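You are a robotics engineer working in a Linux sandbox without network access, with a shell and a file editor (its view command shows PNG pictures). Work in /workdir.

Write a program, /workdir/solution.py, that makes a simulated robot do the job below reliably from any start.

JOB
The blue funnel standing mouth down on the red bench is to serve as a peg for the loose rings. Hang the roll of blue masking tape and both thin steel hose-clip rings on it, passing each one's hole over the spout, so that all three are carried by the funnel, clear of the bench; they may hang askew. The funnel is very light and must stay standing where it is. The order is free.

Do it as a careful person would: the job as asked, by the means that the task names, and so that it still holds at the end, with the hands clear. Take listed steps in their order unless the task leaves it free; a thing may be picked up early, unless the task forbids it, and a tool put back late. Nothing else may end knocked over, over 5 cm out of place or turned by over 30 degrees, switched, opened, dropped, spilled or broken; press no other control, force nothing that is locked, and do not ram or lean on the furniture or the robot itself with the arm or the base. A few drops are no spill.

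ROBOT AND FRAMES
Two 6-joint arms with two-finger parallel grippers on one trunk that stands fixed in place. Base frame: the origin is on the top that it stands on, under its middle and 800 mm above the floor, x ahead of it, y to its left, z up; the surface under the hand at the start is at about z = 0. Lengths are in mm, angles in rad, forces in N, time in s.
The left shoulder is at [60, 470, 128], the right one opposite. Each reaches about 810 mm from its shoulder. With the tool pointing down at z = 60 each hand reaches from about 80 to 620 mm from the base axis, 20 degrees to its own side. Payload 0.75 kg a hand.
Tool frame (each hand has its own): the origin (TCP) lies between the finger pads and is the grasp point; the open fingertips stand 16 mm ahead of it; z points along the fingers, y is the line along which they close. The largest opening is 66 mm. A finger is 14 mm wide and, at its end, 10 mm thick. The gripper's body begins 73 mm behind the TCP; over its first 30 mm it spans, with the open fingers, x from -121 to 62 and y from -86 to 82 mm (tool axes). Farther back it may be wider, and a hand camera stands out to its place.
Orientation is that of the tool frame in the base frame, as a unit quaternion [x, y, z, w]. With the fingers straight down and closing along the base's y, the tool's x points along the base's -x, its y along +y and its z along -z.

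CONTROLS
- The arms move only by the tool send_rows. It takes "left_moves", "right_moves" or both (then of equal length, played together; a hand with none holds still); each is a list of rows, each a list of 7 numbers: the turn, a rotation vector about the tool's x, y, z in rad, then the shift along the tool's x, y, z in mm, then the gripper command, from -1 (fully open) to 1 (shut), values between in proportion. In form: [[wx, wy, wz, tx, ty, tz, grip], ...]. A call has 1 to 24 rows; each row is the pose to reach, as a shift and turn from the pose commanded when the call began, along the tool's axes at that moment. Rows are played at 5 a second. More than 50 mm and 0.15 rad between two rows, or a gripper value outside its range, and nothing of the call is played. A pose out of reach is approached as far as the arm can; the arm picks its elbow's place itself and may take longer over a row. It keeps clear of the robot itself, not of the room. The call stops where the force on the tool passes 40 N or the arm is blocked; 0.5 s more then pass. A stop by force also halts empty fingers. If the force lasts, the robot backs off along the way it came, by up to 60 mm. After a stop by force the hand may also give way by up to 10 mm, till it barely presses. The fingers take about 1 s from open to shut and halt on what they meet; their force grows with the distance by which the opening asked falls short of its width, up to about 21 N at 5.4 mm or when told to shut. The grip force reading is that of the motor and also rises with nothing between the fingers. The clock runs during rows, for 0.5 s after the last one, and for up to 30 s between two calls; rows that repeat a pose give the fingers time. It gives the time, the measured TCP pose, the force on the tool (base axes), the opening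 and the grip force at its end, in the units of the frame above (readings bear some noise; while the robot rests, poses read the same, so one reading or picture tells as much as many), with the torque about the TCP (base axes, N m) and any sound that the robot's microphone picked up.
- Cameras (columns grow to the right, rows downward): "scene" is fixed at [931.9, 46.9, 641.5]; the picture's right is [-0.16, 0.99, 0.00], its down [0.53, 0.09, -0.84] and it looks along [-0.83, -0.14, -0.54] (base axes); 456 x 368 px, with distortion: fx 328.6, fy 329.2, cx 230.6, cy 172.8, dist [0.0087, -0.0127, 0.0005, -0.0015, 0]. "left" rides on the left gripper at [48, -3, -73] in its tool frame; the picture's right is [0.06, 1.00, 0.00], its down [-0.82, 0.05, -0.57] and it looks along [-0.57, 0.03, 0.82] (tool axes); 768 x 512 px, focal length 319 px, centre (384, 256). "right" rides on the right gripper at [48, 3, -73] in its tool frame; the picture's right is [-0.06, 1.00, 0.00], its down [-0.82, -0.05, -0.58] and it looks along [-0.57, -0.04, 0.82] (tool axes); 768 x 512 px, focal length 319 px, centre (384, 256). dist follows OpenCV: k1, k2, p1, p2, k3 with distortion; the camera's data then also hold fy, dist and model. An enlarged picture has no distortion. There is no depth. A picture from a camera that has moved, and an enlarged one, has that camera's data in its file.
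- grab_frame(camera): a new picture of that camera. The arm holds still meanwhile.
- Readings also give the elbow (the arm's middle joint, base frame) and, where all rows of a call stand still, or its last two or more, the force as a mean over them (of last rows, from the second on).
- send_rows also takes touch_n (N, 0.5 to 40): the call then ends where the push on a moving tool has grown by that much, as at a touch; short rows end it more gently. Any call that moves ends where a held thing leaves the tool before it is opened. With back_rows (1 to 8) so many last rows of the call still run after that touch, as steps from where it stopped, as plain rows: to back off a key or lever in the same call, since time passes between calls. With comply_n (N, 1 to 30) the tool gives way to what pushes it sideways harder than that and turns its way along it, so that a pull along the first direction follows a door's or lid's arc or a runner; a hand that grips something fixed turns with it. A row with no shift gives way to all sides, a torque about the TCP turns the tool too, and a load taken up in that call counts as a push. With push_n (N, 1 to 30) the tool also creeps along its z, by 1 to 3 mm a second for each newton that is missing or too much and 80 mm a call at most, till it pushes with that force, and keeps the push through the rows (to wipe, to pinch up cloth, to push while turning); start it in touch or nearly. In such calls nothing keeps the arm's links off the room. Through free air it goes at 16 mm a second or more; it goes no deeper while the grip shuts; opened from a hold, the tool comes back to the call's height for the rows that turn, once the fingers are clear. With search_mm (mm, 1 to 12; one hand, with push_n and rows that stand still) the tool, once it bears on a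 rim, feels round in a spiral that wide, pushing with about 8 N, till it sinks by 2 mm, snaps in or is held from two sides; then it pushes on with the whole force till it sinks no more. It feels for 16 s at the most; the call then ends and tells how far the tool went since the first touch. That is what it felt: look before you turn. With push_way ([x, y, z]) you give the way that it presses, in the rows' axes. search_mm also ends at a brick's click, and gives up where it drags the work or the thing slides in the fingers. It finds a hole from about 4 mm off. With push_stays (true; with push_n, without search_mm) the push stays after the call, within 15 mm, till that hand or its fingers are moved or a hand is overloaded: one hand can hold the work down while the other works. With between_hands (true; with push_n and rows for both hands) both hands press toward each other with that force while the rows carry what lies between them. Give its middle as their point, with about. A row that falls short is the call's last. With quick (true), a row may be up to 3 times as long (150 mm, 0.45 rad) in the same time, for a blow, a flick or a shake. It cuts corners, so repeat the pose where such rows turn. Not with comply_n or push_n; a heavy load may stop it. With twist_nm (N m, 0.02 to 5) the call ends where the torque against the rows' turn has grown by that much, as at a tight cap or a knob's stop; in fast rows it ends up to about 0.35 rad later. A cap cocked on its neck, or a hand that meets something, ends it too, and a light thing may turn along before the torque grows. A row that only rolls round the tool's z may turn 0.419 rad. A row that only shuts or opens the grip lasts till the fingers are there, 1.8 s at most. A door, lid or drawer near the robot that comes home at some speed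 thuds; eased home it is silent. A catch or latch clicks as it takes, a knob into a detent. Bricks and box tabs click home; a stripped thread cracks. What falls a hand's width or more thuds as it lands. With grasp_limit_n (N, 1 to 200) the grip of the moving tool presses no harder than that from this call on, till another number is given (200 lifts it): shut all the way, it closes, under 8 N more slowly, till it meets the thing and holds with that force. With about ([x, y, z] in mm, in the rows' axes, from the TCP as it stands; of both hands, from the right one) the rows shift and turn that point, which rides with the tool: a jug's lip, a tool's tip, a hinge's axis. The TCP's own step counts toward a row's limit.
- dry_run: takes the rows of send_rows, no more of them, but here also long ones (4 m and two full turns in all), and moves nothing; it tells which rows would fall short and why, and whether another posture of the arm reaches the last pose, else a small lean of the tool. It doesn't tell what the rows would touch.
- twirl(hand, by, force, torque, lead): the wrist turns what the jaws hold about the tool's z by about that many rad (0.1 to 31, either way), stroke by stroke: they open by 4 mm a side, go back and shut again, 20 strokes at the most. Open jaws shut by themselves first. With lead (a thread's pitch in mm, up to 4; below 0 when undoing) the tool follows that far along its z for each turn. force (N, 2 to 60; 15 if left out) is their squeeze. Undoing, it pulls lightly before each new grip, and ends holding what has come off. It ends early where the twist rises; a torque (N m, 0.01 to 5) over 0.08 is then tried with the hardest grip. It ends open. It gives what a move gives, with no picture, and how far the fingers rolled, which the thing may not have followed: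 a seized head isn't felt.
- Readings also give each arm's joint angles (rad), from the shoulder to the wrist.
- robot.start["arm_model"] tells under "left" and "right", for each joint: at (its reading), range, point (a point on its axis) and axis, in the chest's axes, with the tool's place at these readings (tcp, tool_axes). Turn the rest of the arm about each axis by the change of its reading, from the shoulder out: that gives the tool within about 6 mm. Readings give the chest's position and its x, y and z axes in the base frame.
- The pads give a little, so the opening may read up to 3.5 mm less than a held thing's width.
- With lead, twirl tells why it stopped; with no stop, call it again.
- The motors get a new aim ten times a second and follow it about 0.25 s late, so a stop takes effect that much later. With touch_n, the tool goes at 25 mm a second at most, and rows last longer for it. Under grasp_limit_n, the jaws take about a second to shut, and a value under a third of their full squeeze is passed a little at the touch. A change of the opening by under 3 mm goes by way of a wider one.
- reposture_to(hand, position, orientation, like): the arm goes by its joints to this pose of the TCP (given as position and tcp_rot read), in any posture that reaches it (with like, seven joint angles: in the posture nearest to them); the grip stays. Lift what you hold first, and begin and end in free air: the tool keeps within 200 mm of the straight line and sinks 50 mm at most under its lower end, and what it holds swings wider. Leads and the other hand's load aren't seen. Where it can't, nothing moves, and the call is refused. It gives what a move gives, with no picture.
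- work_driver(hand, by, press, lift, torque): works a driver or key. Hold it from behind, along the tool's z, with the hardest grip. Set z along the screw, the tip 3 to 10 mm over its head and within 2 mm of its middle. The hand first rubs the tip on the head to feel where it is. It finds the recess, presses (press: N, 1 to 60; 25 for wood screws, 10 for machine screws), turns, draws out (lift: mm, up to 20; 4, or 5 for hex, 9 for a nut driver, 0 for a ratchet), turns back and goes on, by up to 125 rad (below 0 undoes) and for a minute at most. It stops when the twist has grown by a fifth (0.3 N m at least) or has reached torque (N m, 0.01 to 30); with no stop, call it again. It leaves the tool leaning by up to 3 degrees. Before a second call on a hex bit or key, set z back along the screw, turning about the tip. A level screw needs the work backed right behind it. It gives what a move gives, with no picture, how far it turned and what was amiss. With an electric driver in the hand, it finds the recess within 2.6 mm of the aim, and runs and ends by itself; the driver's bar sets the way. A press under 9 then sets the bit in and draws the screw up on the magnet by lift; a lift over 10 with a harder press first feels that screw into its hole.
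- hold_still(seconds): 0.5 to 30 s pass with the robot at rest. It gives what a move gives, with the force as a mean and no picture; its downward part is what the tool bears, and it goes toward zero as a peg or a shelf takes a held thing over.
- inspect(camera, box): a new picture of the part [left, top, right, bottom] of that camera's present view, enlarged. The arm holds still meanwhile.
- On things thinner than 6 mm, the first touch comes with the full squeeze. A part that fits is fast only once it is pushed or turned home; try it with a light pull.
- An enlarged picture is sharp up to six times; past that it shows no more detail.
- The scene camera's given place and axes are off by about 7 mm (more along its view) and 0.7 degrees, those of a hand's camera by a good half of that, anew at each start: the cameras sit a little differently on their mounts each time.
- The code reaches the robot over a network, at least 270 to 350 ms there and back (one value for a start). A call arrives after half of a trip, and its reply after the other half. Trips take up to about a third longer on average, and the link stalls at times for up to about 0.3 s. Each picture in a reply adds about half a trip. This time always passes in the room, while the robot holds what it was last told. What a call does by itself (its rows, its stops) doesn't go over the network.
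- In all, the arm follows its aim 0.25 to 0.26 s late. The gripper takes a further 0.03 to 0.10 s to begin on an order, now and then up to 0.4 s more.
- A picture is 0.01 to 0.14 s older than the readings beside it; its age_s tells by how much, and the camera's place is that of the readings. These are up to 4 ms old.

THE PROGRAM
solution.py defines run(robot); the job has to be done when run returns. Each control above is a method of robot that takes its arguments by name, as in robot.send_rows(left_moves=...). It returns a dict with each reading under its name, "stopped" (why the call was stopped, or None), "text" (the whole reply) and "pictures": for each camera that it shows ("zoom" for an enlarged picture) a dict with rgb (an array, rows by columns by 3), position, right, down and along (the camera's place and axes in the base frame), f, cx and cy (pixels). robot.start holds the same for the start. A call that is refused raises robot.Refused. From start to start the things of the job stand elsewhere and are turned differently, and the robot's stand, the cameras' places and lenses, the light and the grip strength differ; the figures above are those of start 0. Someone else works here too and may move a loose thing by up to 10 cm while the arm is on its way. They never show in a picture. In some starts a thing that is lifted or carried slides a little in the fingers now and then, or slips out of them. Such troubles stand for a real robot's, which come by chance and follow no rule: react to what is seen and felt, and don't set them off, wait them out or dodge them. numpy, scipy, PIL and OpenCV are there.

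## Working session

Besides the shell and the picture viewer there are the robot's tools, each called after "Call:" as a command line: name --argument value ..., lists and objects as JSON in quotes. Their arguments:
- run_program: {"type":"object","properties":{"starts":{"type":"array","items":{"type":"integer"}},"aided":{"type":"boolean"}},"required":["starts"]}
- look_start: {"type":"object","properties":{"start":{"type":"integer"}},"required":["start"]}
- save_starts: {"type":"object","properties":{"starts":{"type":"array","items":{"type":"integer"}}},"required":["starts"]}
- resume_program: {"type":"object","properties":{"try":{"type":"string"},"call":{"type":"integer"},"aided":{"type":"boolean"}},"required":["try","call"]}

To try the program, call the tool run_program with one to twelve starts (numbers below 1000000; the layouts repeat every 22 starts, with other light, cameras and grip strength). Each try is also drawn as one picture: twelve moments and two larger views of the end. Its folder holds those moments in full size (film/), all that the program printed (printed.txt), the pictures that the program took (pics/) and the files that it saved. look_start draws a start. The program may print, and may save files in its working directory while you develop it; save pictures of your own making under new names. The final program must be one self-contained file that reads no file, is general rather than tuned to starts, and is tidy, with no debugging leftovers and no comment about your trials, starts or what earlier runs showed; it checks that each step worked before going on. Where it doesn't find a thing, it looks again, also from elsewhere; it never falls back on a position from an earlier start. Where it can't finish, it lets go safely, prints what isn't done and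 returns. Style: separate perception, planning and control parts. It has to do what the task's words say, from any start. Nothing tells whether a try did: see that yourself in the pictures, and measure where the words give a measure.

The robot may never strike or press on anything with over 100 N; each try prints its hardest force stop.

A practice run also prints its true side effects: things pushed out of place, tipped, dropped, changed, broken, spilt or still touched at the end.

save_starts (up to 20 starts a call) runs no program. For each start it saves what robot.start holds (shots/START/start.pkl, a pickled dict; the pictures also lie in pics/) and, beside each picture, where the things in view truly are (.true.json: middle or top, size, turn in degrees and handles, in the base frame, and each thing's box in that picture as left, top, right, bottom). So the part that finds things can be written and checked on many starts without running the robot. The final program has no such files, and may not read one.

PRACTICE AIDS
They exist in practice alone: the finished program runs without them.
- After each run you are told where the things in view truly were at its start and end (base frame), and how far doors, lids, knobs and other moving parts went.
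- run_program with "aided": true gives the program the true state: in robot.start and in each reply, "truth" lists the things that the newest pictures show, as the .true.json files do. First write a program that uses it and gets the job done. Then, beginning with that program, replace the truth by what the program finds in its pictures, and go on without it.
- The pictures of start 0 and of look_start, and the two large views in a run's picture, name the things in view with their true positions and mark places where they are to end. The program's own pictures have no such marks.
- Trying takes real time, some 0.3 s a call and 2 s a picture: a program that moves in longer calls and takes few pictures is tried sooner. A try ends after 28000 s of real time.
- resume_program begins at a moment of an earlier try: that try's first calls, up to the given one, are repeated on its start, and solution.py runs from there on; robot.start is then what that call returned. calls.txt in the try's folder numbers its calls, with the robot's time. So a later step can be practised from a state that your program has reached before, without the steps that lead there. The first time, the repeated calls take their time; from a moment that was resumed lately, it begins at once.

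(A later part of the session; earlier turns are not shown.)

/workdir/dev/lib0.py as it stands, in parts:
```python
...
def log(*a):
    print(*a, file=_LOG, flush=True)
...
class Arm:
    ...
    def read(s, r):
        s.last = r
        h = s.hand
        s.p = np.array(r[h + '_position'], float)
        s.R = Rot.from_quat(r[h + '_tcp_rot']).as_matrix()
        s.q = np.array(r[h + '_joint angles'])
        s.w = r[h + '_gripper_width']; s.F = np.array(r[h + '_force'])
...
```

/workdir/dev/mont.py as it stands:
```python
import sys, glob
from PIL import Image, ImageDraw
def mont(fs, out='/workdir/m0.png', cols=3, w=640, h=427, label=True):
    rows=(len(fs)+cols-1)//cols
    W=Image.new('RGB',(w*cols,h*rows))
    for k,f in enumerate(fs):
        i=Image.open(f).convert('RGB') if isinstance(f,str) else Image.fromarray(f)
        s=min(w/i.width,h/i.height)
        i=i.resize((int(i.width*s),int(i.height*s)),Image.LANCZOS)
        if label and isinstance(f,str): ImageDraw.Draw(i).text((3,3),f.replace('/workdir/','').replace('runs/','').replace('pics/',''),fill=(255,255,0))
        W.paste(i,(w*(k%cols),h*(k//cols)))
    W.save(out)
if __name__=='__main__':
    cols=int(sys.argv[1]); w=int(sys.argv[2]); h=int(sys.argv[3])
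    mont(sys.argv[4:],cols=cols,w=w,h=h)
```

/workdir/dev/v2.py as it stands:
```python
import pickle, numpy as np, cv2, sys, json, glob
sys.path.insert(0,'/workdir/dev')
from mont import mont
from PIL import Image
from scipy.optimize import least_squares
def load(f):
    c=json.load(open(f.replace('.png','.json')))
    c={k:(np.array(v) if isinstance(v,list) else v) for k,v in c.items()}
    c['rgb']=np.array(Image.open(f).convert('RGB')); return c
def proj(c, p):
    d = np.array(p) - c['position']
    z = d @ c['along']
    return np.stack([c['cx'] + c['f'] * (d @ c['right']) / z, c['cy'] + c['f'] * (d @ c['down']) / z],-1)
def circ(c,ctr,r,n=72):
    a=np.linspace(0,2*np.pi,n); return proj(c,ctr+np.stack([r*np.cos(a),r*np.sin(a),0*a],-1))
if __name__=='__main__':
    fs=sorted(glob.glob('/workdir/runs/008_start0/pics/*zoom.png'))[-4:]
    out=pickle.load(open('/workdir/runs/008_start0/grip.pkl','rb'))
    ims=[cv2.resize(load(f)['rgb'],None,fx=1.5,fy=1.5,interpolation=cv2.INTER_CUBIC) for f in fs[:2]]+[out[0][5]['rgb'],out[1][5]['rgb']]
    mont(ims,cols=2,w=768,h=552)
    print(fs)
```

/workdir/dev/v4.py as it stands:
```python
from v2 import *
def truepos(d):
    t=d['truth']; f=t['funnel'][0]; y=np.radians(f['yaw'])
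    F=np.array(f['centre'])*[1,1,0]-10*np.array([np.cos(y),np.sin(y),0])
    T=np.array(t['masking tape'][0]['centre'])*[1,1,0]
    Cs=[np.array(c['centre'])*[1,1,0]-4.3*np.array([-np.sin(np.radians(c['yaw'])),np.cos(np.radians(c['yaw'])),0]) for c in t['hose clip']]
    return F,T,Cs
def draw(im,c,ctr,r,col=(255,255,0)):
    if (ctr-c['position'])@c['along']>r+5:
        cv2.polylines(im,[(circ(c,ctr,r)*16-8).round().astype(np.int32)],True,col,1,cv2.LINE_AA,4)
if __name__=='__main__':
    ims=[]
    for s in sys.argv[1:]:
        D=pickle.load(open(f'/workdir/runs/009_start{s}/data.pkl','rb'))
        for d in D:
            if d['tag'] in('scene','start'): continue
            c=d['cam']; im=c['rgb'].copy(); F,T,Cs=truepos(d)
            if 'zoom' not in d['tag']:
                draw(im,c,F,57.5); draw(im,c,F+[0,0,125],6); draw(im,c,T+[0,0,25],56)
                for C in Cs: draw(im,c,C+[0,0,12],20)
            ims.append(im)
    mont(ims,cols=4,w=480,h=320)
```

View /workdir/m0.png

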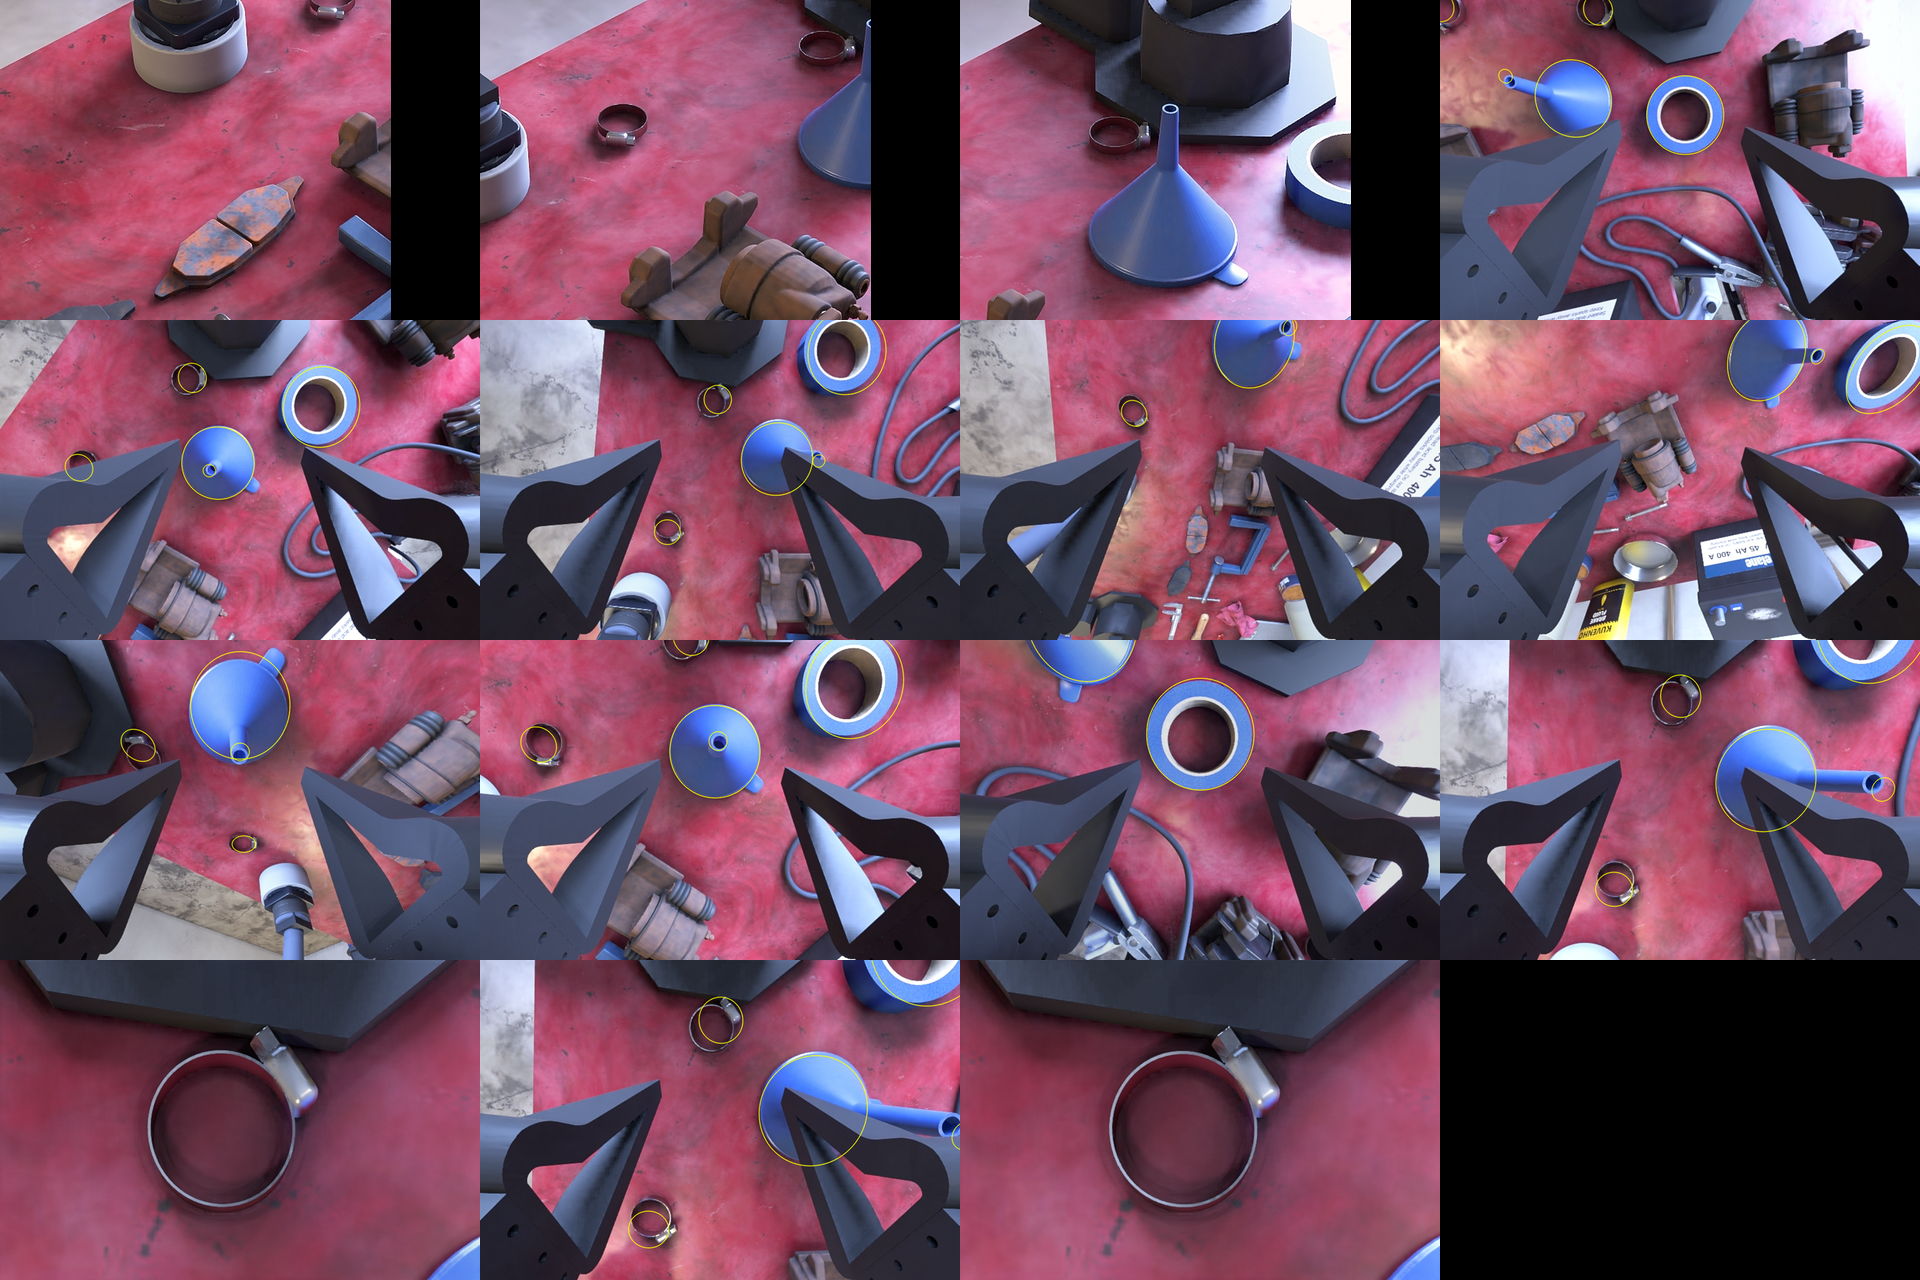

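```bash
cd /workdir/dev && cat > parts/10_basics.py <<'EOF'
"""Hangs a roll of tape and two hose clips on the spout of an upturned funnel.

The file has five parts: geometry, perception, planning, control and the job.
Lengths are in mm and angles in rad, in the base frame unless said otherwise.
"""
from dataclasses import dataclass, replace
from itertools import product

import cv2
import numpy as np
from scipy.optimize import least_squares
from scipy.spatial.transform import Rotation

# =============================================================================
# Geometry
# =============================================================================

UP = np.array([0.0, 0.0, 1.0])
FLAT = np.array([1.0, 1.0, 0.0])
TOOL_DOWN = np.diag([-1.0, 1.0, -1.0])
MAX_OPENING = 66.0
FINGERTIP = 16.0                     # how far the fingertips stand ahead of the TCP

# Round things are given as (radius, height) profiles, from the foot up.
FUNNEL = ((57.5, 0.0), (57.5, 6.0), (8.3, 71.5), (6.0, 125.0))
SPOUT_TOP = 125.0
SPOUT_BORE = 4.4
TAPE_OUTER, TAPE_CORE, TAPE_INNER, TAPE_HEIGHT = 56.0, 40.8, 38.0, 25.0
CLIP_RADIUS, CLIP_HEIGHT = 19.6, 12.0    # radius: middle of the band's bright top edge
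HOUSING_RADIUS = 25.0                    # from a clip's middle to that of its screw housing


def unit(vector):
    return vector / np.linalg.norm(vector, axis=-1, keepdims=True)


def turn(rotvec):
    return Rotation.from_rotvec(rotvec).as_matrix()


def rotvec_of(matrix):
    return Rotation.from_matrix(matrix).as_rotvec()


def wrap(angle):
    return (angle + np.pi) % (2 * np.pi) - np.pi


def heading(angle):
    """Level unit vector(s) at this angle from the base's x."""
    return np.stack([np.cos(angle), np.sin(angle), np.zeros_like(angle)], -1)


def bearing(vector):
    return float(np.arctan2(vector[1], vector[0]))


def level_distance(a, b):
    return float(np.hypot(a[0] - b[0], a[1] - b[1]))


def angle_between(a, b):
    return float(np.arccos(np.clip(unit(a) @ unit(b), -1.0, 1.0)))


def turn_between(a, b):
    """The smallest rotation that takes direction a to direction b."""
    normal = np.cross(a, b)
    size = np.linalg.norm(normal)
    return turn(normal / size * np.arctan2(size, a @ b)) if size > 1e-9 else np.eye(3)


def seat_height(radius):
    """The height at which a level ring with a hole of this radius rests on the funnel."""
    return float(np.interp(radius, [FUNNEL[2][0], FUNNEL[1][0]], [FUNNEL[2][1], FUNNEL[1][1]]))


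@dataclass(frozen=True)
class Pose:
    """A place and an orientation; the columns of axes are the frame's x, y and z."""
    place: np.ndarray
    axes: np.ndarray

    def to_base(self, points):
        return self.place + np.asarray(points) @ self.axes.T

    def to_local(self, points):
        return (np.asarray(points) - self.place) @ self.axes

    def shifted(self, shift):
        return Pose(self.place + shift, self.axes)

    def __matmul__(self, other):
        return Pose(self.to_base(other.place), self.axes @ other.axes)

    def inverse(self):
        return Pose(-self.place @ self.axes, self.axes.T)


def upright(place):
    return Pose(np.asarray(place, float), np.eye(3))


def tool_axes(yaw, pitch=0.0, roll=0.0):
    """Fingers down with the camera facing along yaw; a positive pitch swings them that way."""
    return turn([0, 0, yaw]) @ turn([0, -pitch, 0]) @ turn([roll, 0, 0]) @ TOOL_DOWN
EOF
cat > pfit.py <<'EOF'
exec(open('/workdir/dev/parts/10_basics.py').read())
class View:
    def __init__(self, picture):
        self.rgb = picture['rgb']
        self.camera = Pose(np.array(picture['position'], float), np.column_stack([unit(np.array(picture[k], float)) for k in ('right', 'down', 'along')]))
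        self.focal = np.array([picture['f'], picture.get('fy', picture['f'])])
        self.middle = np.array([picture['cx'], picture['cy']]) - 0.5
        f = self.rgb.astype(np.float32)
        self.blue = (f[..., 2] - f[..., 0]) / (f[..., 2] + f[..., 0] + 30)
        self.red = (f[..., 0] - f[..., 1]) / (f[..., 1] + f[..., 0] + 20)
        self.light = np.log(f[..., 1] + 15)
    def project(self, p):
        l = self.camera.to_local(p)
        return l[..., :2] / np.maximum(l[..., 2:], 1e-3) * self.focal + self.middle
    def sample(self, ch, uv):
        uv = uv.astype(np.float32)
        return cv2.remap(ch, uv[..., 0], uv[..., 1], cv2.INTER_LINEAR, borderMode=cv2.BORDER_CONSTANT, borderValue=float('nan'))
EOF
cat > v5.py <<'EOF'
from v4 import *
from pfit import *
# finger composite per start
ims=[]
for s in (0,1,2,3,5,17):
    D=pickle.load(open(f'/workdir/runs/009_start{s}/data.pkl','rb'))
    V=[View(d['cam']) for d in D if d['tag']=='survey']
    comp=np.max([v.red for v in V],0)
    im=(np.clip(comp*400+80,0,255)).astype(np.uint8)
    im=cv2.cvtColor(im,cv2.COLOR_GRAY2RGB)
    d=[d for d in D if d['tag']=='survey'][0]; T=Pose(d['p'],d['R'])
    print(s,T.to_local(V[0].camera.place).round(2),(T.axes.T@V[0].camera.axes).round(3).tolist(),d['w'])
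    for sg in (-1,1):
        for x in (-5,5):
            u=V[0].project(T.to_base([x,sg*d['w']/2,16])); cv2.circle(im,tuple(u.round().astype(int)),2,(255,0,0),-1)
    ims.append(im[130:380,130:630])
mont(ims,cols=3,w=600,h=300)
EOF
python3 v5.py
```

```text
0 [ 47.81  -3.27 -73.39] [[0.06, -0.817, -0.574], [0.998, 0.049, 0.035], [-0.0, -0.575, 0.818]] 66.0
1 [ 48.58  -3.15 -73.54] [[0.059, -0.817, -0.573], [0.998, 0.048, 0.034], [-0.0, -0.574, 0.819]] 65.9
2 [ 47.84  -2.09 -73.72] [[0.06, -0.817, -0.573], [0.998, 0.049, 0.034], [0.0, -0.574, 0.819]] 66.0
3 [ 48.18  -2.25 -73.44] [[0.059, -0.817, -0.573], [0.998, 0.049, 0.034], [0.0, -0.574, 0.819]] 66.2
5 [ 48.39  -3.22 -73.  ] [[0.06, -0.816, -0.575], [0.998, 0.049, 0.035], [-0.001, -0.576, 0.817]] 65.8
17 [ 47.67  -2.21 -73.48] [[0.058, -0.816, -0.575], [0.998, 0.048, 0.033], [0.001, -0.576, 0.818]] 66.0
```

View /workdir/m0.png

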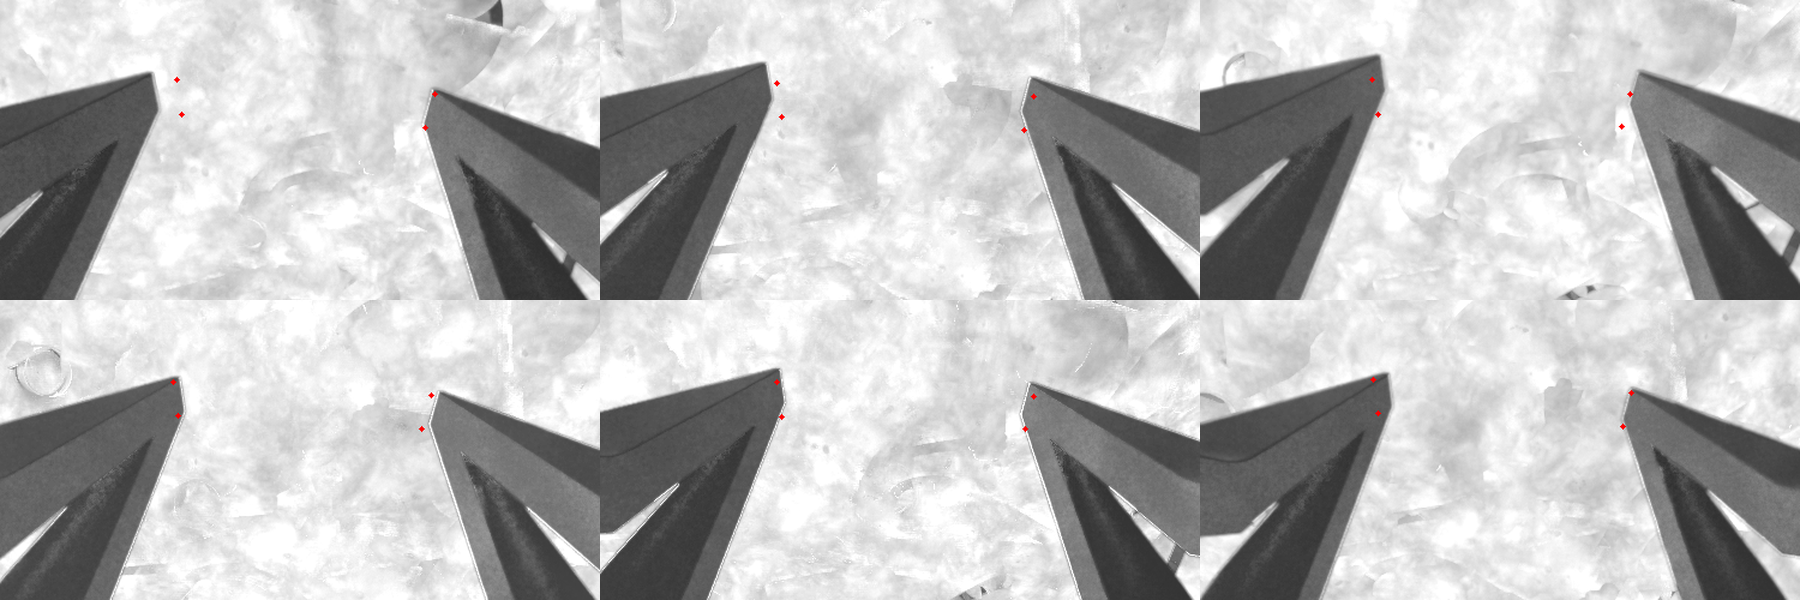

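```bash
cd /workdir/dev && cat > parts/20_perception.py <<'EOF'


# =============================================================================
# Perception
# =============================================================================

# Edges of a finger as its own hand's camera sees them: (x, y beyond the pad, z) in the tool frame.
FINGER_OUTLINE = np.array([[12.0, 22.0, -30.0], [5.0, 2.0, 16.0], [5.0, 0.9, 16.0],
                           [-5.0, 0.9, 16.0], [-31.0, 8.0, -52.0]])


class View:
    """A picture, its camera, and the colour channels that the things stand out in."""

    def __init__(self, picture):
        axes = [unit(np.asarray(picture[name], float)) for name in ("right", "down", "along")]
        self.camera = Pose(np.asarray(picture["position"], float), np.column_stack(axes))
        self.focal = np.array([picture["f"], picture.get("fy", picture["f"])], float)
        self.middle = np.array([picture["cx"], picture["cy"]], float) - 0.5
        self.size = np.array(picture["rgb"].shape[1::-1])
        red, green, blue = cv2.split(picture["rgb"].astype(np.float32))
        self.channels = {"blue": (blue - red) / (blue + red + 30),
                         "red": (red - green) / (red + green + 20),
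                         "paint": (red - green) / 100,
                         "light": np.log(green + 15),
                         "free": np.ones_like(green)}

    def project(self, points):
        local = self.camera.to_local(points)
        return local[..., :2] / np.maximum(local[..., 2:], 1e-3) * self.focal + self.middle

    def scale_at(self, point):
        """Pixels per mm at this point."""
        return self.focal[0] / max(self.camera.to_local(point)[2], 1.0)

    def sample(self, channel, pixels):
        """Values at a 2-D array of pixels; NaN outside the picture and behind the fingers."""
        columns, rows = np.moveaxis(np.clip(pixels, -1e4, 1e4).astype(np.float32), -1, 0)
        values, free = (cv2.remap(self.channels[name], columns, rows, cv2.INTER_LINEAR)
                        for name in (channel, "free"))
        return np.where(free > 0.99, values, np.nan)

    def shows(self, points):
        return np.isfinite(self.sample("free", self.project(np.atleast_2d(points))[None])[0])

    def mask_fingers(self, tool, opening):
        """Marks the wedge that each finger covers as unseen."""
        for side in (-1, 1):
            corners = self.project(finger_outline(tool, opening, side))
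            reach = 20.0 * self.focal[0]
            wedge = np.vstack([corners[1:4], corners[1] + reach * unit(corners[0] - corners[1]),
                               corners[3] + reach * unit(corners[4] - corners[3])])
            hull = cv2.convexHull(wedge.round().astype(np.int32))
            cv2.fillConvexPoly(self.channels["free"], hull, 0.0)
            cv2.polylines(self.channels["free"], [hull], True, 0.0, int(self.focal[0] / 45) + 1)

    def box_around(self, point, half_width):
        """The part of the picture, in its own proportions, that holds this much round a point."""
        half = np.minimum(half_width * self.scale_at(point) * self.size / self.size[1], self.size / 2)
        middle = np.clip(self.project(point), half, self.size - half)
        return [int(v) for v in (*(middle - half), *(middle + half))]


def finger_outline(tool, opening, side):
    return tool.to_base((FINGER_OUTLINE + [0, opening / 2, 0]) * [1, side, 1])


@dataclass
class Sighting:
    """A round thing as fitted to a picture: its pose has the middle of its foot as origin."""
    pose: Pose
    support: float                   # share of its outline that the picture confirms
    housing: np.ndarray = None       # clips: the way from the middle to the screw housing

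    @property
    def place(self):
        return self.pose.place

    @property
    def axis(self):
        return self.pose.axes[:, 2]


# ---- finding things on the bench --------------------------------------------

def plane_grid(middle, half_width, step):
    offsets = np.arange(-half_width, half_width + step / 2, step)
    x, y = np.meshgrid(middle[0] + offsets, middle[1] + offsets)
    return np.dstack([x, y, np.zeros_like(x)])


def annulus_mean(values, inner, outer):
    """Mean of the known values over an annulus round each cell, and the share that is known."""
    span = np.arange(-int(outer), int(outer) + 1)
    radius = np.hypot(*np.meshgrid(span, span))
    kernel = ((radius >= inner) & (radius <= outer)).astype(np.float32)
    known, total = (cv2.filter2D(image.astype(np.float32), -1, kernel / kernel.sum(),
                                 borderType=cv2.BORDER_CONSTANT)
                    for image in (np.isfinite(values), np.nan_to_num(values)))
    return total / np.maximum(known, 0.05), known


def peaks(score, grid, least, apart, count):
    """The places of the highest scores, no two closer than apart."""
    score, found = score.copy(), []
    while len(found) < count and score.max() >= least:
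        place = grid[np.unravel_index(score.argmax(), score.shape)]
        found.append(place)
        score[np.linalg.norm(grid - place, axis=-1) < apart] = -np.inf
    return found


# Annuli (inner radius, outer radius, height) that are blue (+) or not blue (-), with weights.
TAPE_PATTERN = ((43, 54, 25, 1.0), (0, 34, 25, -0.7), (62, 70, 25, -0.3))
FUNNEL_PATTERN = ((40, 54, 6, 0.5), (0, 30, 36, 0.5), (64, 76, 3, -0.8))


def blue_candidates(view, pattern, middle, half_width, step=2.5):
    grid = plane_grid(middle, half_width + 80, step)
    score = np.zeros(grid.shape[:2])
    for inner, outer, height, weight in pattern:
        blue = np.clip(view.sample("blue", view.project(grid + height * UP)) / 0.12 - 0.3, 0, 1)
        mean, known = annulus_mean(blue, inner / step, outer / step)
        score += np.where(known > 0.35, weight * mean, -1.0)
    return peaks(score, grid, 0.45, 50, 4)


def clip_candidates(view, middle, half_width, height=0.0, count=4):
    """Places where a thin light line runs round a clip-sized circle."""
    step = float(np.clip(1 / view.scale_at(middle), 0.35, 0.7))
    grid = plane_grid(middle, half_width + 25, step) + height * UP
    light = view.sample("light", view.project(grid + CLIP_HEIGHT * UP))
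    known = np.isfinite(light)
    light = cv2.GaussianBlur(np.where(known, light, 9.0).astype(np.float32), (0, 0), 0.7)
    gap = max(1.1, 1.5 / view.scale_at(middle)) / step

    def moved(image, way, distance, border):
        shift = np.float32([[1, 0, -distance * way[0]], [0, 1, -distance * way[1]]])
        return cv2.warpAffine(image, shift, image.shape[::-1], borderValue=border)

    score = np.zeros_like(light)
    ways = heading(np.arange(16) * np.pi / 16)
    for way in ways:
        ridge = light - np.maximum(moved(light, way, gap, 9.0), moved(light, way, -gap, 9.0))
        ridge = np.clip(np.where(light < 6, ridge, 0) / 0.25 - 0.1, 0, 1).astype(np.float32)
        ridge = np.max([moved(ridge, way, slack / step, 0.0) for slack in (-1, -0.5, 0, 0.5, 1)], 0)
        for radius in (CLIP_RADIUS, -CLIP_RADIUS):
            score += moved(ridge, way, radius / step, 0.0) / (2 * len(ways))
    red = view.sample("red", view.project(grid + CLIP_HEIGHT * UP))
    bench, _ = annulus_mean(np.where(known, red > 0.1, np.nan), 0, 15 / step)
    return peaks(score * np.clip(bench / 0.2, 0, 1), grid, 0.14, 15, count)


# ---- fitting outlines -------------------------------------------------------

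@dataclass
class Outline:
    """Points of a model's outline with their tangents, and how the outline shows."""
    points: np.ndarray
    tangents: np.ndarray
    channel: str
    rise: float                      # least change of the channel going outward; signed
    ridge: bool = False              # a thin line rather than a step


def circle(radius, height, angles):
    return radius * heading(angles) + height * UP, heading(angles + np.pi / 2)


def silhouette(profile, eye, spacing=3.0):
    """Points and tangents of a round solid's outline as seen from eye, in the solid's frame."""
    rim = [(0.0, profile[0][1]), *profile, (0.0, profile[-1][1])]
    distance, toward = np.hypot(eye[0], eye[1]) + 1e-6, bearing(eye)

    def faces_eye(a, b, angles):
        return ((b[1] - a[1]) * (distance * np.cos(angles - toward) - a[0])
                > (b[0] - a[0]) * (eye[2] - a[1]))

    pieces = []
    for below, corner, above in zip(rim, rim[1:], rim[2:]):
        angles = np.linspace(0, 2 * np.pi, max(16, int(2 * np.pi * corner[0] / spacing)), endpoint=False)
        angles = angles[faces_eye(below, corner, angles) != faces_eye(corner, above, angles)]
        pieces.append(circle(*corner, angles))
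    for (r0, z0), (r1, z1) in zip(profile, profile[1:]):
        cosine = (r0 + (r1 - r0) / (z1 - z0) * (eye[2] - z0)) / distance
        for sign in (-1, 1) if abs(cosine) < 1 else ():
            way = heading(toward + sign * np.arccos(cosine))
            foot, top = r0 * way + z0 * UP, r1 * way + z1 * UP
            shares = np.linspace(0, 1, int(np.linalg.norm(top - foot) / spacing) + 2)[1:-1, None]
            pieces.append((foot + shares * (top - foot), np.tile(unit(top - foot), (len(shares), 1))))
    return [np.vstack(part) for part in zip(*pieces)]


def full_turn(count):
    return np.linspace(0, 2 * np.pi, count, endpoint=False)


def funnel_outlines(eye):
    return [Outline(*silhouette(FUNNEL, eye), "blue", -0.15)]


def spout_outlines(eye):
    return [Outline(*circle(SPOUT_BORE, SPOUT_TOP, full_turn(40)), "light", 0.15)]


def tape_outlines(eye):
    return [Outline(*silhouette(((TAPE_OUTER, 0.0), (TAPE_OUTER, TAPE_HEIGHT)), eye), "blue", -0.15),
            Outline(*circle(TAPE_CORE, TAPE_HEIGHT, full_turn(90)), "blue", 0.06)]


def clip_outlines(eye):
    return [Outline(*circle(CLIP_RADIUS, CLIP_HEIGHT, full_turn(90)), "light", 0.1, ridge=True)]


def edge_response(profiles, outline, gap):
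    """How much each position along each profile looks like the outline; 1 is just enough."""
    before, after = (np.pad(part, pad, constant_values=np.nan) for part, pad in
                     ((profiles[:, :-gap], ((0, 0), (gap, 0))), (profiles[:, gap:], ((0, 0), (0, gap)))))
    change = profiles - np.maximum(before, after) if outline.ridge else after - before
    return change / outline.rise


def best_offsets(response, offsets):
    """Per row: the offset in the middle of the strongest response near zero, and that response."""
    response = np.nan_to_num(response, nan=-1.0)
    nearness = 1 - 0.4 * (offsets / offsets[-1]) ** 2
    best = (response * nearness).argmax(1)
    strength = response[np.arange(len(best)), best]
    weights = np.clip(response - 0.6 * strength[:, None], 0, None)
    weights *= np.abs(np.arange(len(offsets)) - best[:, None]) <= 6
    return (weights @ offsets) / np.maximum(weights.sum(1), 1e-6), strength


def match_outlines(view, pose, outlines, reach):
    """Searches reach mm to either side of the outlines; gives the model points, the normals
    and the pixels of what was found, and how many points were looked for in all."""
    matches, total = [], 0
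    for outline in outlines:
        points = pose.to_base(outline.points)
        scale = view.scale_at(points.mean(0))
        pixels = view.project(points)
        along = unit(view.project(pose.to_base(outline.points + 0.1 * outline.tangents)) - pixels)
        normals = along[:, ::-1] * [1, -1]
        inward = view.project(pose.to_base(outline.points * UP)) - pixels
        normals *= -np.sign((normals * inward).sum(1))[:, None]
        width = max(1.5, (0.9 if outline.ridge else 0.4) * scale)
        offsets = np.arange(-1, 2).astype(float)
        steps = int(4 * reach * scale / width) + 5
        offsets = np.arange(-steps, steps + 1) * width / 4
        probes = pixels[:, None] + offsets[:, None] * normals[:, None]
        profiles = np.mean([view.sample(outline.channel, probes + side * width / 2 * along[:, None])
                            for side in (-1, 0, 1)], 0)
        shift, strength = best_offsets(edge_response(profiles, outline, 4), offsets)
        found = strength > 1
        matches.append((outline.points[found], normals[found], (pixels + shift[:, None] * normals)[found]))
        total += len(points)
    return (*(np.vstack(part) for part in zip(*matches)), total)


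def fit_outlines(view, outlines_from, guess, reaches, spread, tilt_spread, tolerance=0.35):
    """Fits a round model to the picture. The guess is trusted to within spread (mm, along its
    axes) and tilt_spread; each pass searches the next of reaches to either side of the outline."""
    pivot = outlines_from(guess.to_local(view.camera.place))[0].points.mean(0) * UP
    scale = view.scale_at(guess.to_base(pivot))
    tolerance = max(tolerance * scale, 0.6)
    prior = np.r_[np.broadcast_to(spread, 3), tilt_spread, tilt_spread]

    def posed(change):
        rotation = turn([change[3], change[4], 0.0])
        return guess @ Pose(change[:3] + pivot - rotation @ pivot, rotation)

    def misfit(change):
        return ((view.project(posed(change).to_base(points)) - targets) * normals).sum(1)

    def residuals(change, width):
        error = misfit(change) / width
        return np.r_[np.sign(error) * np.sqrt(np.log1p(error ** 2)), change / prior]

    change = np.zeros(5)
    for reach in reaches:
        pose = posed(change)
        outlines = outlines_from(pose.to_local(view.camera.place))
        points, normals, targets, total = match_outlines(view, pose, outlines, reach)
        if len(points) < 8:
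            return Sighting(pose, 0.0)
        width = max(tolerance / 2, reach * scale / 6)
        change = least_squares(residuals, change, args=(width,), x_scale=[1, 1, 1, 0.02, 0.02], max_nfev=25).x
    return Sighting(posed(change), float((np.abs(misfit(change)) < tolerance).sum() / total))
EOF
cat > common.py <<'EOF'
import sys, pickle, glob, json, time
sys.path.insert(0,'/workdir/dev')
from mont import mont
for f in sorted(glob.glob('/workdir/dev/parts/[1-3]*.py')): exec(compile(open(f).read(),f,'exec'))
np.set_printoptions(precision=2, suppress=True, linewidth=200)
def truepos(d):
    t=d['truth']; f=t['funnel'][0]; y=np.radians(f['yaw'])
    F=np.array(f['centre'])*[1,1,0]-10*np.array([np.cos(y),np.sin(y),0])
    T=np.array(t['masking tape'][0]['centre'])*[1,1,0]
    Cs=[np.array(c['centre'])*[1,1,0]+4.3*np.array([-np.sin(np.radians(c['yaw'])),np.cos(np.radians(c['yaw'])),0]) for c in t['hose clip']]
    return F,T,Cs
def mkview(d):
    v=View(d['cam']); v.rgb=d['cam']['rgb']
    if not d['tag'].startswith('scene'): v.mask_fingers(Pose(d['p'],d['R']),d['w'])
    return v
def drawfit(im,v,s,fn,col=(255,255,0)):
    for o in fn(s.pose.to_local(v.camera.place)):
        for u in v.project(s.pose.to_base(o.points)):
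            if np.abs(u).max()<5000: cv2.circle(im,tuple(u.round().astype(int)),1,col,-1)
EOF
cat > t1.py <<'EOF'
from common import *
ims=[]
for s in (0,1,2,3,5,17):
    D=pickle.load(open(f'/workdir/runs/009_start{s}/data.pkl','rb'))
    for i,d in enumerate(D):
        if d['tag'] in('clipzoom','scenezoom'): continue
        v=mkview(d); F,T,Cs=truepos(d); im=v.rgb.copy(); out=[]
        for nm,pat,fn,P in (('F',FUNNEL_PATTERN,funnel_outlines,F),('T',TAPE_PATTERN,tape_outlines,T)):
            for c in blue_candidates(v,pat,[200,200,0],350):
                r=fit_outlines(v,fn,upright(c),(12,6,3,1.5,1),(30,30,10),0.06)
                out.append(f"{nm} d{level_distance(c,P):.0f} s{r.support:.2f} {(r.place-P).round(0)} t{np.degrees(r.axis[:2]).round(1)}")
                drawfit(im,v,r,fn)
        if s in (0,2): print(s,i,d['tag'],' | '.join(out))
        if s==2: ims.append(im)
mont(ims[:12],cols=4,w=480,h=320)
EOF
python3 t1.py
```

```text
0 0 scene F d13 s0.96 [ 4.  4. 10.] t[-0.1 -0.1] | F d292 s0.37 [ 166. -243.  -17.] t[ 4.1 -2.6] | F d38 s0.68 [ 11. -15.  -6.] t[-21.1   7.4] | F d327 s0.45 [-331. -114.  -22.] t[-8.6  7.1] | T d7 s1.00 [ 5.  1. 11.] t[-0.4  0.2] | T d420 s0.13 [-232.  348.    4.] t[10.8  3.9]
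0 1 start F d32 s0.50 [  7. -23.  16.] t[-1.3  3.3] | F d541 s0.14 [356. 404.  -2.] t[-2.3  0.5] | F d371 s0.16 [274. 259.  -3.] t[1.7 2.7] | F d420 s0.12 [294. 287.   4.] t[8.9 4.3] | T d25 s1.00 [  5. -22.  14.] t[-1.5  3. ] | T d103 s0.06 [-80. -74.  -2.] t[0.8 1.1] | T d336 s0.15 [338.  59.  -2.] t[ -1.1 -11.4]
0 5 survey F d20 s0.20 [ 15. -17.   4.] t[-0.9  2.2] | F d395 s0.09 [-105.  358.    5.] t[-0.8 -2.1] | F d315 s0.02 [317.  79.   7.] t[ 2.8 -2. ] | F d412 s0.05 [306. 272.   4.] t[-0.1  0.6] | T d388 s0.14 [283. 214.  42.] t[1.6 0.9] | T d162 s0.09 [141. -22.  25.] t[-8.3 -3.5] | T d235 s0.06 [-148.  183.   27.] t[0.5 0.8]
0 6 survey F d27 s0.60 [  1. -18.  11.] t[-1.3  2.8] | F d220 s0.01 [-204.  -58.    1.] t[-5.   1.6] | F d291 s0.09 [275.  41.   9.] t[ 2.2 -5.3] | F d271 s0.10 [ 11. 270.  -2.] t[-3.4  2.3] | T d20 s1.00 [ -3. -19.   8.] t[-1.   3.5]
0 7 survey F d25 s0.82 [-12. -15.   7.] t[-0.1  2.5] | F d276 s0.34 [-242. -174.  -34.] t[0.7 2.7] | F d252 s0.07 [228. 117.  11.] t[-8.2  2.5] | F d338 s0.08 [257. 279. -18.] t[-8.3 -5.3] | T d184 s0.12 [  -1. -154.   46.] t[-1.1  8.9] | T d253 s0.12 [ -64. -222.   39.] t[ 0.9 -5.3]
0 8 survey F d27 s0.82 [-13. -18.  10.] t[-0.1  2.9] | F d417 s0.00 [-386. -157.    0.] t[0. 0.] | F d301 s0.12 [271. 134. -28.] t[-3.  -4.1] | T d23 s0.99 [-16. -19.   4.] t[-0.   2.8] | T d173 s0.13 [  15. -180.    8.] t[ 6.7 -0.4] | T d105 s0.13 [  14. -108.   -2.] t[ 8.7 -2.5]
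0 9 survey F d27 s0.72 [ -8. -22.  11.] t[4.1 1.2] | F d291 s0.05 [262. 140.   0.] t[-5.1  2.6] | F d416 s0.06 [409. -56.  -0.] t[ 0.5 -2.5] | T d26 s0.96 [-11. -23.   2.] t[-0.7  1.4]
0 10 funnel F d24 s0.60 [ -9. -15.   7.] t[-0.6  3. ] | F d290 s0.00 [-279.  -79.    0.] t[0. 0.]
0 11 funnel F d22 s0.64 [-11. -16.   2.] t[ 7.1 -1. ] | F d267 s0.09 [-250. -135.   -9.] t[4.4 1.6] | F d217 s0.00 [-199.  -87.    0.] t[0. 0.] | F d244 s0.00 [-243.   34.    1.] t[-0.3  3.1] | T d25 s0.42 [-13. -16.  -4.] t[-0.4  0.2]
0 12 tape F d22 s0.49 [  4. -18.   5.] t[-1.4  2.2] | F d317 s0.04 [312.  90.   4.] t[ 2.8 -2.1] | F d31 s0.04 [26. 23.  2.] t[-0.5 -5.4] | T d15 s0.95 [  0. -17.   3.] t[-2.5  2.5]
0 13 clip F d252 s0.00 [-219. -124.    0.] t[0. 0.] | F d454 s0.00 [-304. -337.    0.] t[0. 0.]
0 15 clip 
0 17 clip F d27 s0.46 [-12.  -9.  11.] t[0.6 2.2] | F d412 s0.19 [-257. -315.    2.] t[-1.1  1.9] | F d349 s0.26 [-238. -185.   29.] t[ 1.8 -8.6] | F d277 s0.39 [-238. -177.  -11.] t[0.8 4.6] | T d15 s0.66 [-15.  -8.   4.] t[0.2 3. ]
0 19 clip F d23 s0.36 [-10.  -1.  13.] t[0.9 1.7] | F d284 s0.39 [-234. -177.   -3.] t[0.6 3.3] | F d66 s0.24 [  4. -39.  -9.] t[ 7.2 -6.3] | F d139 s0.00 [-34. 134.  -1.] t[-3.5 -1.7]
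2 0 scene F d13 s0.97 [-20.  -6.  10.] t[-0.4  0.8] | F d218 s0.45 [-202.  -89.   27.] t[  2.4 -13.3] | F d228 s0.46 [-212.  -88.    4.] t[-5.8 15. ] | F d412 s0.07 [-103.  392.    0.] t[2.1 0.2] | T d17 s1.00 [-24.  -6.  12.] t[0.8 0.8]
2 1 start F d467 s0.12 [271. 354.  20.] t[1.5 1.7] | F d44 s0.06 [ 9. 38.  1.] t[ 7.1 -5.6] | F d417 s0.16 [268. 323.  -5.] t[-0.7 -4.3] | F d307 s0.07 [ 291. -143.    7.] t[3.5 4.2] | T d17 s0.70 [-4. 13. -2.] t[ 0.4 -0.9]
2 5 survey F d185 s0.15 [ 40. 199.  23.] t[-3.8  6.1] | F d24 s0.17 [-10.  16.   2.] t[-0.5  0.8] | F d449 s0.07 [267. 345.  17.] t[-2.4  6.1] | F d590 s0.05 [366. 456.  -2.] t[ 2.5 -0.4] | T d303 s0.12 [314.  20. -30.] t[ 7.6 -4.8] | T d137 s0.14 [136.  -3.   4.] t[-4.9 -6. ] | T d275 s0.03 [-171.  220.    5.] t[-0.5  2. ]
2 6 survey F d13 s0.52 [-3. 14. -5.] t[ 0.3 -1.1] | F d203 s0.04 [-181.   15.    2.] t[3.2 1. ] | F d182 s0.05 [-159.   43.    4.] t[ 6.1 -1.9] | F d176 s0.06 [-132.   81.    5.] t[1.7 3.2] | T d13 s1.00 [-1. 11.  1.] t[ 0.3 -0.1] | T d259 s0.06 [-161.  192.   19.] t[-6.1  1.2] | T d248 s0.13 [ 221. -116.  -16.] t[11.6 -2.1]
2 7 survey F d11 s0.83 [ 3.  9. -2.] t[-0.7 -1.1] | F d232 s0.15 [-219.  -84.  -12.] t[0.2 4.3] | F d218 s0.11 [ 63. 192.  11.] t[-3.3  9. ] | F d348 s0.00 [-315.  147.    0.] t[0. 0.] | T d207 s0.12 [  16. -184.   31.] t[0.5 5.2] | T d254 s0.12 [ -59. -235.   26.] t[-7.3 -0.1]
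2 8 survey F d12 s0.78 [ 6. 11. -1.] t[-1.6 -0.8] | F d292 s0.09 [-216.  -63.    2.] t[-0.   2.1] | F d246 s0.00 [-245.  -23.    0.] t[0. 0.] | F d340 s0.00 [-330.  -81.    0.] t[0. 0.] | T d12 s1.00 [8. 8. 4.] t[-1.3 -1.3] | T d200 s0.16 [  27. -193.   15.] t[ 6.4 -3.7] | T d303 s0.12 [270. -27.  26.] t[-0.6  2.9]
2 9 survey F d15 s0.71 [ 2. 12. -3.] t[ 0.4 -1.1] | F d464 s0.21 [ 453. -224.  -25.] t[0.7 0. ] | F d446 s0.05 [ 396. -128.   -6.] t[-4.7 -4. ] | F d420 s0.09 [440. -19. -16.] t[-2.3  8. ] | T d9 s0.87 [5. 9. 2.] t[-1.5 -2.4]
2 10 funnel F d10 s0.60 [ 7.  8. -3.] t[-1.9 -2. ] | F d220 s0.19 [-224.  -62.  -29.] t[0.6 4. ] | F d232 s0.02 [232. -88.   4.] t[-1.  -1.3]
2 11 funnel F d9 s0.65 [ 5.  9. -0.] t[ 3.3 -2.7] | F d225 s0.14 [-208.  -52.   17.] t[15.6  5.4] | F d153 s0.18 [ 52. 195.   4.] t[ 1.2 -3.6] | F d163 s0.04 [170.   2.  -1.] t[2.  7.4]
2 12 tape F d7 s0.52 [ 2.  9. -5.] t[-1.2 -1.7] | F d244 s0.00 [223.  99.   0.] t[0. 0.] | T d10 s0.82 [6. 7. 1.] t[ 0.8 -1.8] | T d155 s0.06 [167.  -6. -11.] t[-6.8 -5.3]
2 13 clip F d238 s0.05 [  42. -234.   -8.] t[8.4 0.1]
2 15 clip 
```

```bash
cd /workdir/dev && python3 - <<'EOF'
import re
p='parts/20_perception.py'; s=open(p).read()
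s=s.replace('''def funnel_outlines(eye):
    return [Outline(*silhouette(FUNNEL, eye), "blue", -0.15)]
''','''def funnel_outlines(eye):
    points, tangents = silhouette(FUNNEL, eye)
    rim_radius, rim_height = FUNNEL[1]
    behind = eye + (points - eye) * (eye[2] - rim_height) / (eye[2] - points[:, 2:])
    clear = np.hypot(behind[:, 0], behind[:, 1]) > rim_radius - 0.1
    clear |= points[:, 2] <= rim_height
    return [Outline(points[clear], tangents[clear], "blue", -0.15), *spout_outlines(eye)]
''')
s=s.replace("        offsets = np.arange(-1, 2).astype(float)\n","")
s+='''

def mount_error(views, tool, opening):
    """How far a hand's camera sits from its given place (tool frame), from pictures of the
    open fingers over different parts of the bench; None if the fingers do not stand out."""
    view = views[0]
    paint = np.max([other.channels["paint"] for other in views], 0)
    view.channels["fingers"] = np.clip(paint, 0.1, 0.7)
    points, tangents = [], []
    for side in (-1, 1):
        corners = finger_outline(tool, opening, side)
        for start, end, share, count in ((1, 0, 0.45, 20), (2, 3, 0.9, 10), (3, 4, 0.4, 20)):
            run = corners[end] - corners[start]
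            points.append(corners[start] + np.linspace(0.08, share, count)[:, None] * run)
            tangents.append(np.tile(unit(run) * side * (1 if start > end else -1), (count, 1)))
    points, tangents = np.vstack(points), np.vstack(tangents)

    def misfit(shift):
        return ((view.project(points - shift) - targets) * normals).sum(1)

    shift = np.zeros(3)
    for reach in (35, 12, 5):
        pixels = view.project(points - shift)
        normals = unit(view.project(points - shift + 0.1 * tangents) - pixels)[:, ::-1] * [1, -1]
        offsets = np.arange(-reach, reach + 0.1, 0.5)
        probes = (pixels[:, None] + offsets[:, None] * normals[:, None]).astype(np.float32)
        profiles = cv2.remap(view.channels["fingers"], probes[..., 0], probes[..., 1], cv2.INTER_LINEAR)
        moves, strength = best_offsets(edge_response(profiles, Outline(None, None, "", 0.15), 4), offsets)
        targets = pixels + moves[:, None] * normals
        shift = least_squares(lambda s: misfit(s) * (strength > 1), shift, loss="cauchy", f_scale=reach / 6).x
    agreed = (np.abs(misfit(shift)) < 1.5) & (strength > 1)
    return shift @ tool.axes, agreed.mean(), misfit(shift)
'''
open(p,'w').write(s)
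EOF
cat > t2.py <<'EOF'
from common import *
M={}
for s in (0,1,2,3,5,17):
    D=pickle.load(open(f'/workdir/runs/009_start{s}/data.pkl','rb'))
    DD=[d for d in D if d['tag']=='survey']
    V=[View(d['cam']) for d in DD]; d=DD[0]
    sh,a,m=mount_error(V,Pose(d['p'],d['R']),d['w'])
    print(s,sh,a,m[[0,10,19,20,29,30,40,49]],m[50:][[0,10,19,20,29,30,40,49]]); M[s]=sh
pickle.dump(M,open('mounts.pkl','wb'))
EOF
python3 t2.py
```

```text
0 [-3.61  3.38  3.21] 0.91 [ 0.58 -0.75 -2.24  0.95  0.36 -0.58 -0.38 -0.12] [ 0.94 -0.38 -2.02  1.02  0.7  -0.31 -0.29 -0.27]
1 [-4.41  1.83 -3.79] 0.85 [ 0.98 -0.36 -1.77  2.35  1.24 -0.65 -0.09 -0.01] [ 1.03 -0.78 -2.25  0.63  0.19 -0.91 -0.26  0.15]
2 [-4.34 -1.86 -6.47] 0.93 [ 0.32 -0.96 -2.25  0.81  0.19 -0.42 -0.3  -0.23] [ 1.51  0.44 -1.05  1.27  0.65 -0.23 -0.07 -0.07]
3 [-0.39 -1.87 -3.27] 0.92 [ 0.71 -0.79 -2.28  1.24  0.4  -0.64 -0.4  -0.28] [ 0.98 -0.4  -1.53  1.02  0.59 -0.48 -0.3  -0.34]
5 [-0.78  0.05 -8.13] 0.92 [ 0.8  -0.57 -2.03  1.6   0.74 -0.29 -0.25 -0.35] [ 0.9  -0.33 -1.75  0.89  0.55 -0.68 -0.34  0.35]
17 [ 2.32 -2.1  -9.89] 0.93 [ 0.21 -0.86 -2.02  0.45  0.35 -0.32 -0.34 -0.23] [ 1.71  0.38 -1.16  1.41  0.43 -1.15 -0.06 -0.05]
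```

```bash
cd /workdir/dev && cat > t2b.py <<'EOF'
from common import *
import common
from scipy.optimize import minimize
S=[]
for s in (0,1,2,3,5,17):
    D=pickle.load(open(f'/workdir/runs/009_start{s}/data.pkl','rb'))
    DD=[d for d in D if d['tag']=='survey']
    S.append(([View(d['cam']) for d in DD],Pose(DD[0]['p'],DD[0]['R']),DD[0]['w']))
def setg(x):
    FINGER_OUTLINE[:]=[[x[0],22,-30],[5,x[1],16],[5,0,16],[-5,0,16],[x[2],7,-52]]
def res(x):
    setg(x); return np.concatenate([mount_error(*a)[2] for a in S])
r=least_squares(res,[12,1.5,-31],diff_step=0.05,loss='soft_l1',f_scale=0.5,max_nfev=10)
print(r.x, np.abs(r.fun).mean()); setg(r.x)
for a in S:
    sh,ag,m=mount_error(*a); print(sh,ag,m[[0,10,19,20,29,30,40,49]])
for hand in('left','right'):
  o=[]
  for s in range(40):
    st=pickle.load(open(f'/workdir/shots/{s}/start.pkl','rb'))
    sh,ag,m=mount_error([View(st['pictures'][hand])],Pose(np.array(st[hand+'_position']),Rotation.from_quat(st[hand+'_tcp_rot']).as_matrix()),st[hand+'_gripper_width'])
    if ag>0.5: o.append(sh)
  if o: print(hand,len(o),np.mean(o,0),np.std(o,0))
EOF
python3 t2b.py
```

```text
[ 13.96   0.89 -29.83] 0.23924343407336632
[-4.42  3.38  5.94] 1.0 [-0.36 -0.24 -0.14  0.03 -0.16  0.09  0.01 -0.29]
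[-5.22  1.92 -0.73] 1.0 [ 0.06  0.21  0.37  1.05  0.2  -0.3   0.03 -0.25]
[-5.1  -1.75 -3.44] 1.0 [-0.57 -0.3  -0.26 -0.09 -0.41  0.11  0.01 -0.17]
[-1.28 -1.74 -0.37] 1.0 [-0.22 -0.33 -0.37  0.29 -0.03 -0.18 -0.16 -0.38]
[-1.69  0.16 -4.99] 1.0 [-0.02 -0.1  -0.13  0.24  0.23 -0.   -0.23 -0.42]
[ 1.41 -1.96 -6.76] 1.0 [-0.74 -0.31 -0.38 -0.14 -0.13  0.15 -0.16 -0.1 ]
left 14 [-4.24 -0.07 -0.54] [3.76 2.63 3.42]
right 40 [-3.27  0.37 -0.3 ] [3.21 2.84 4.12]
```

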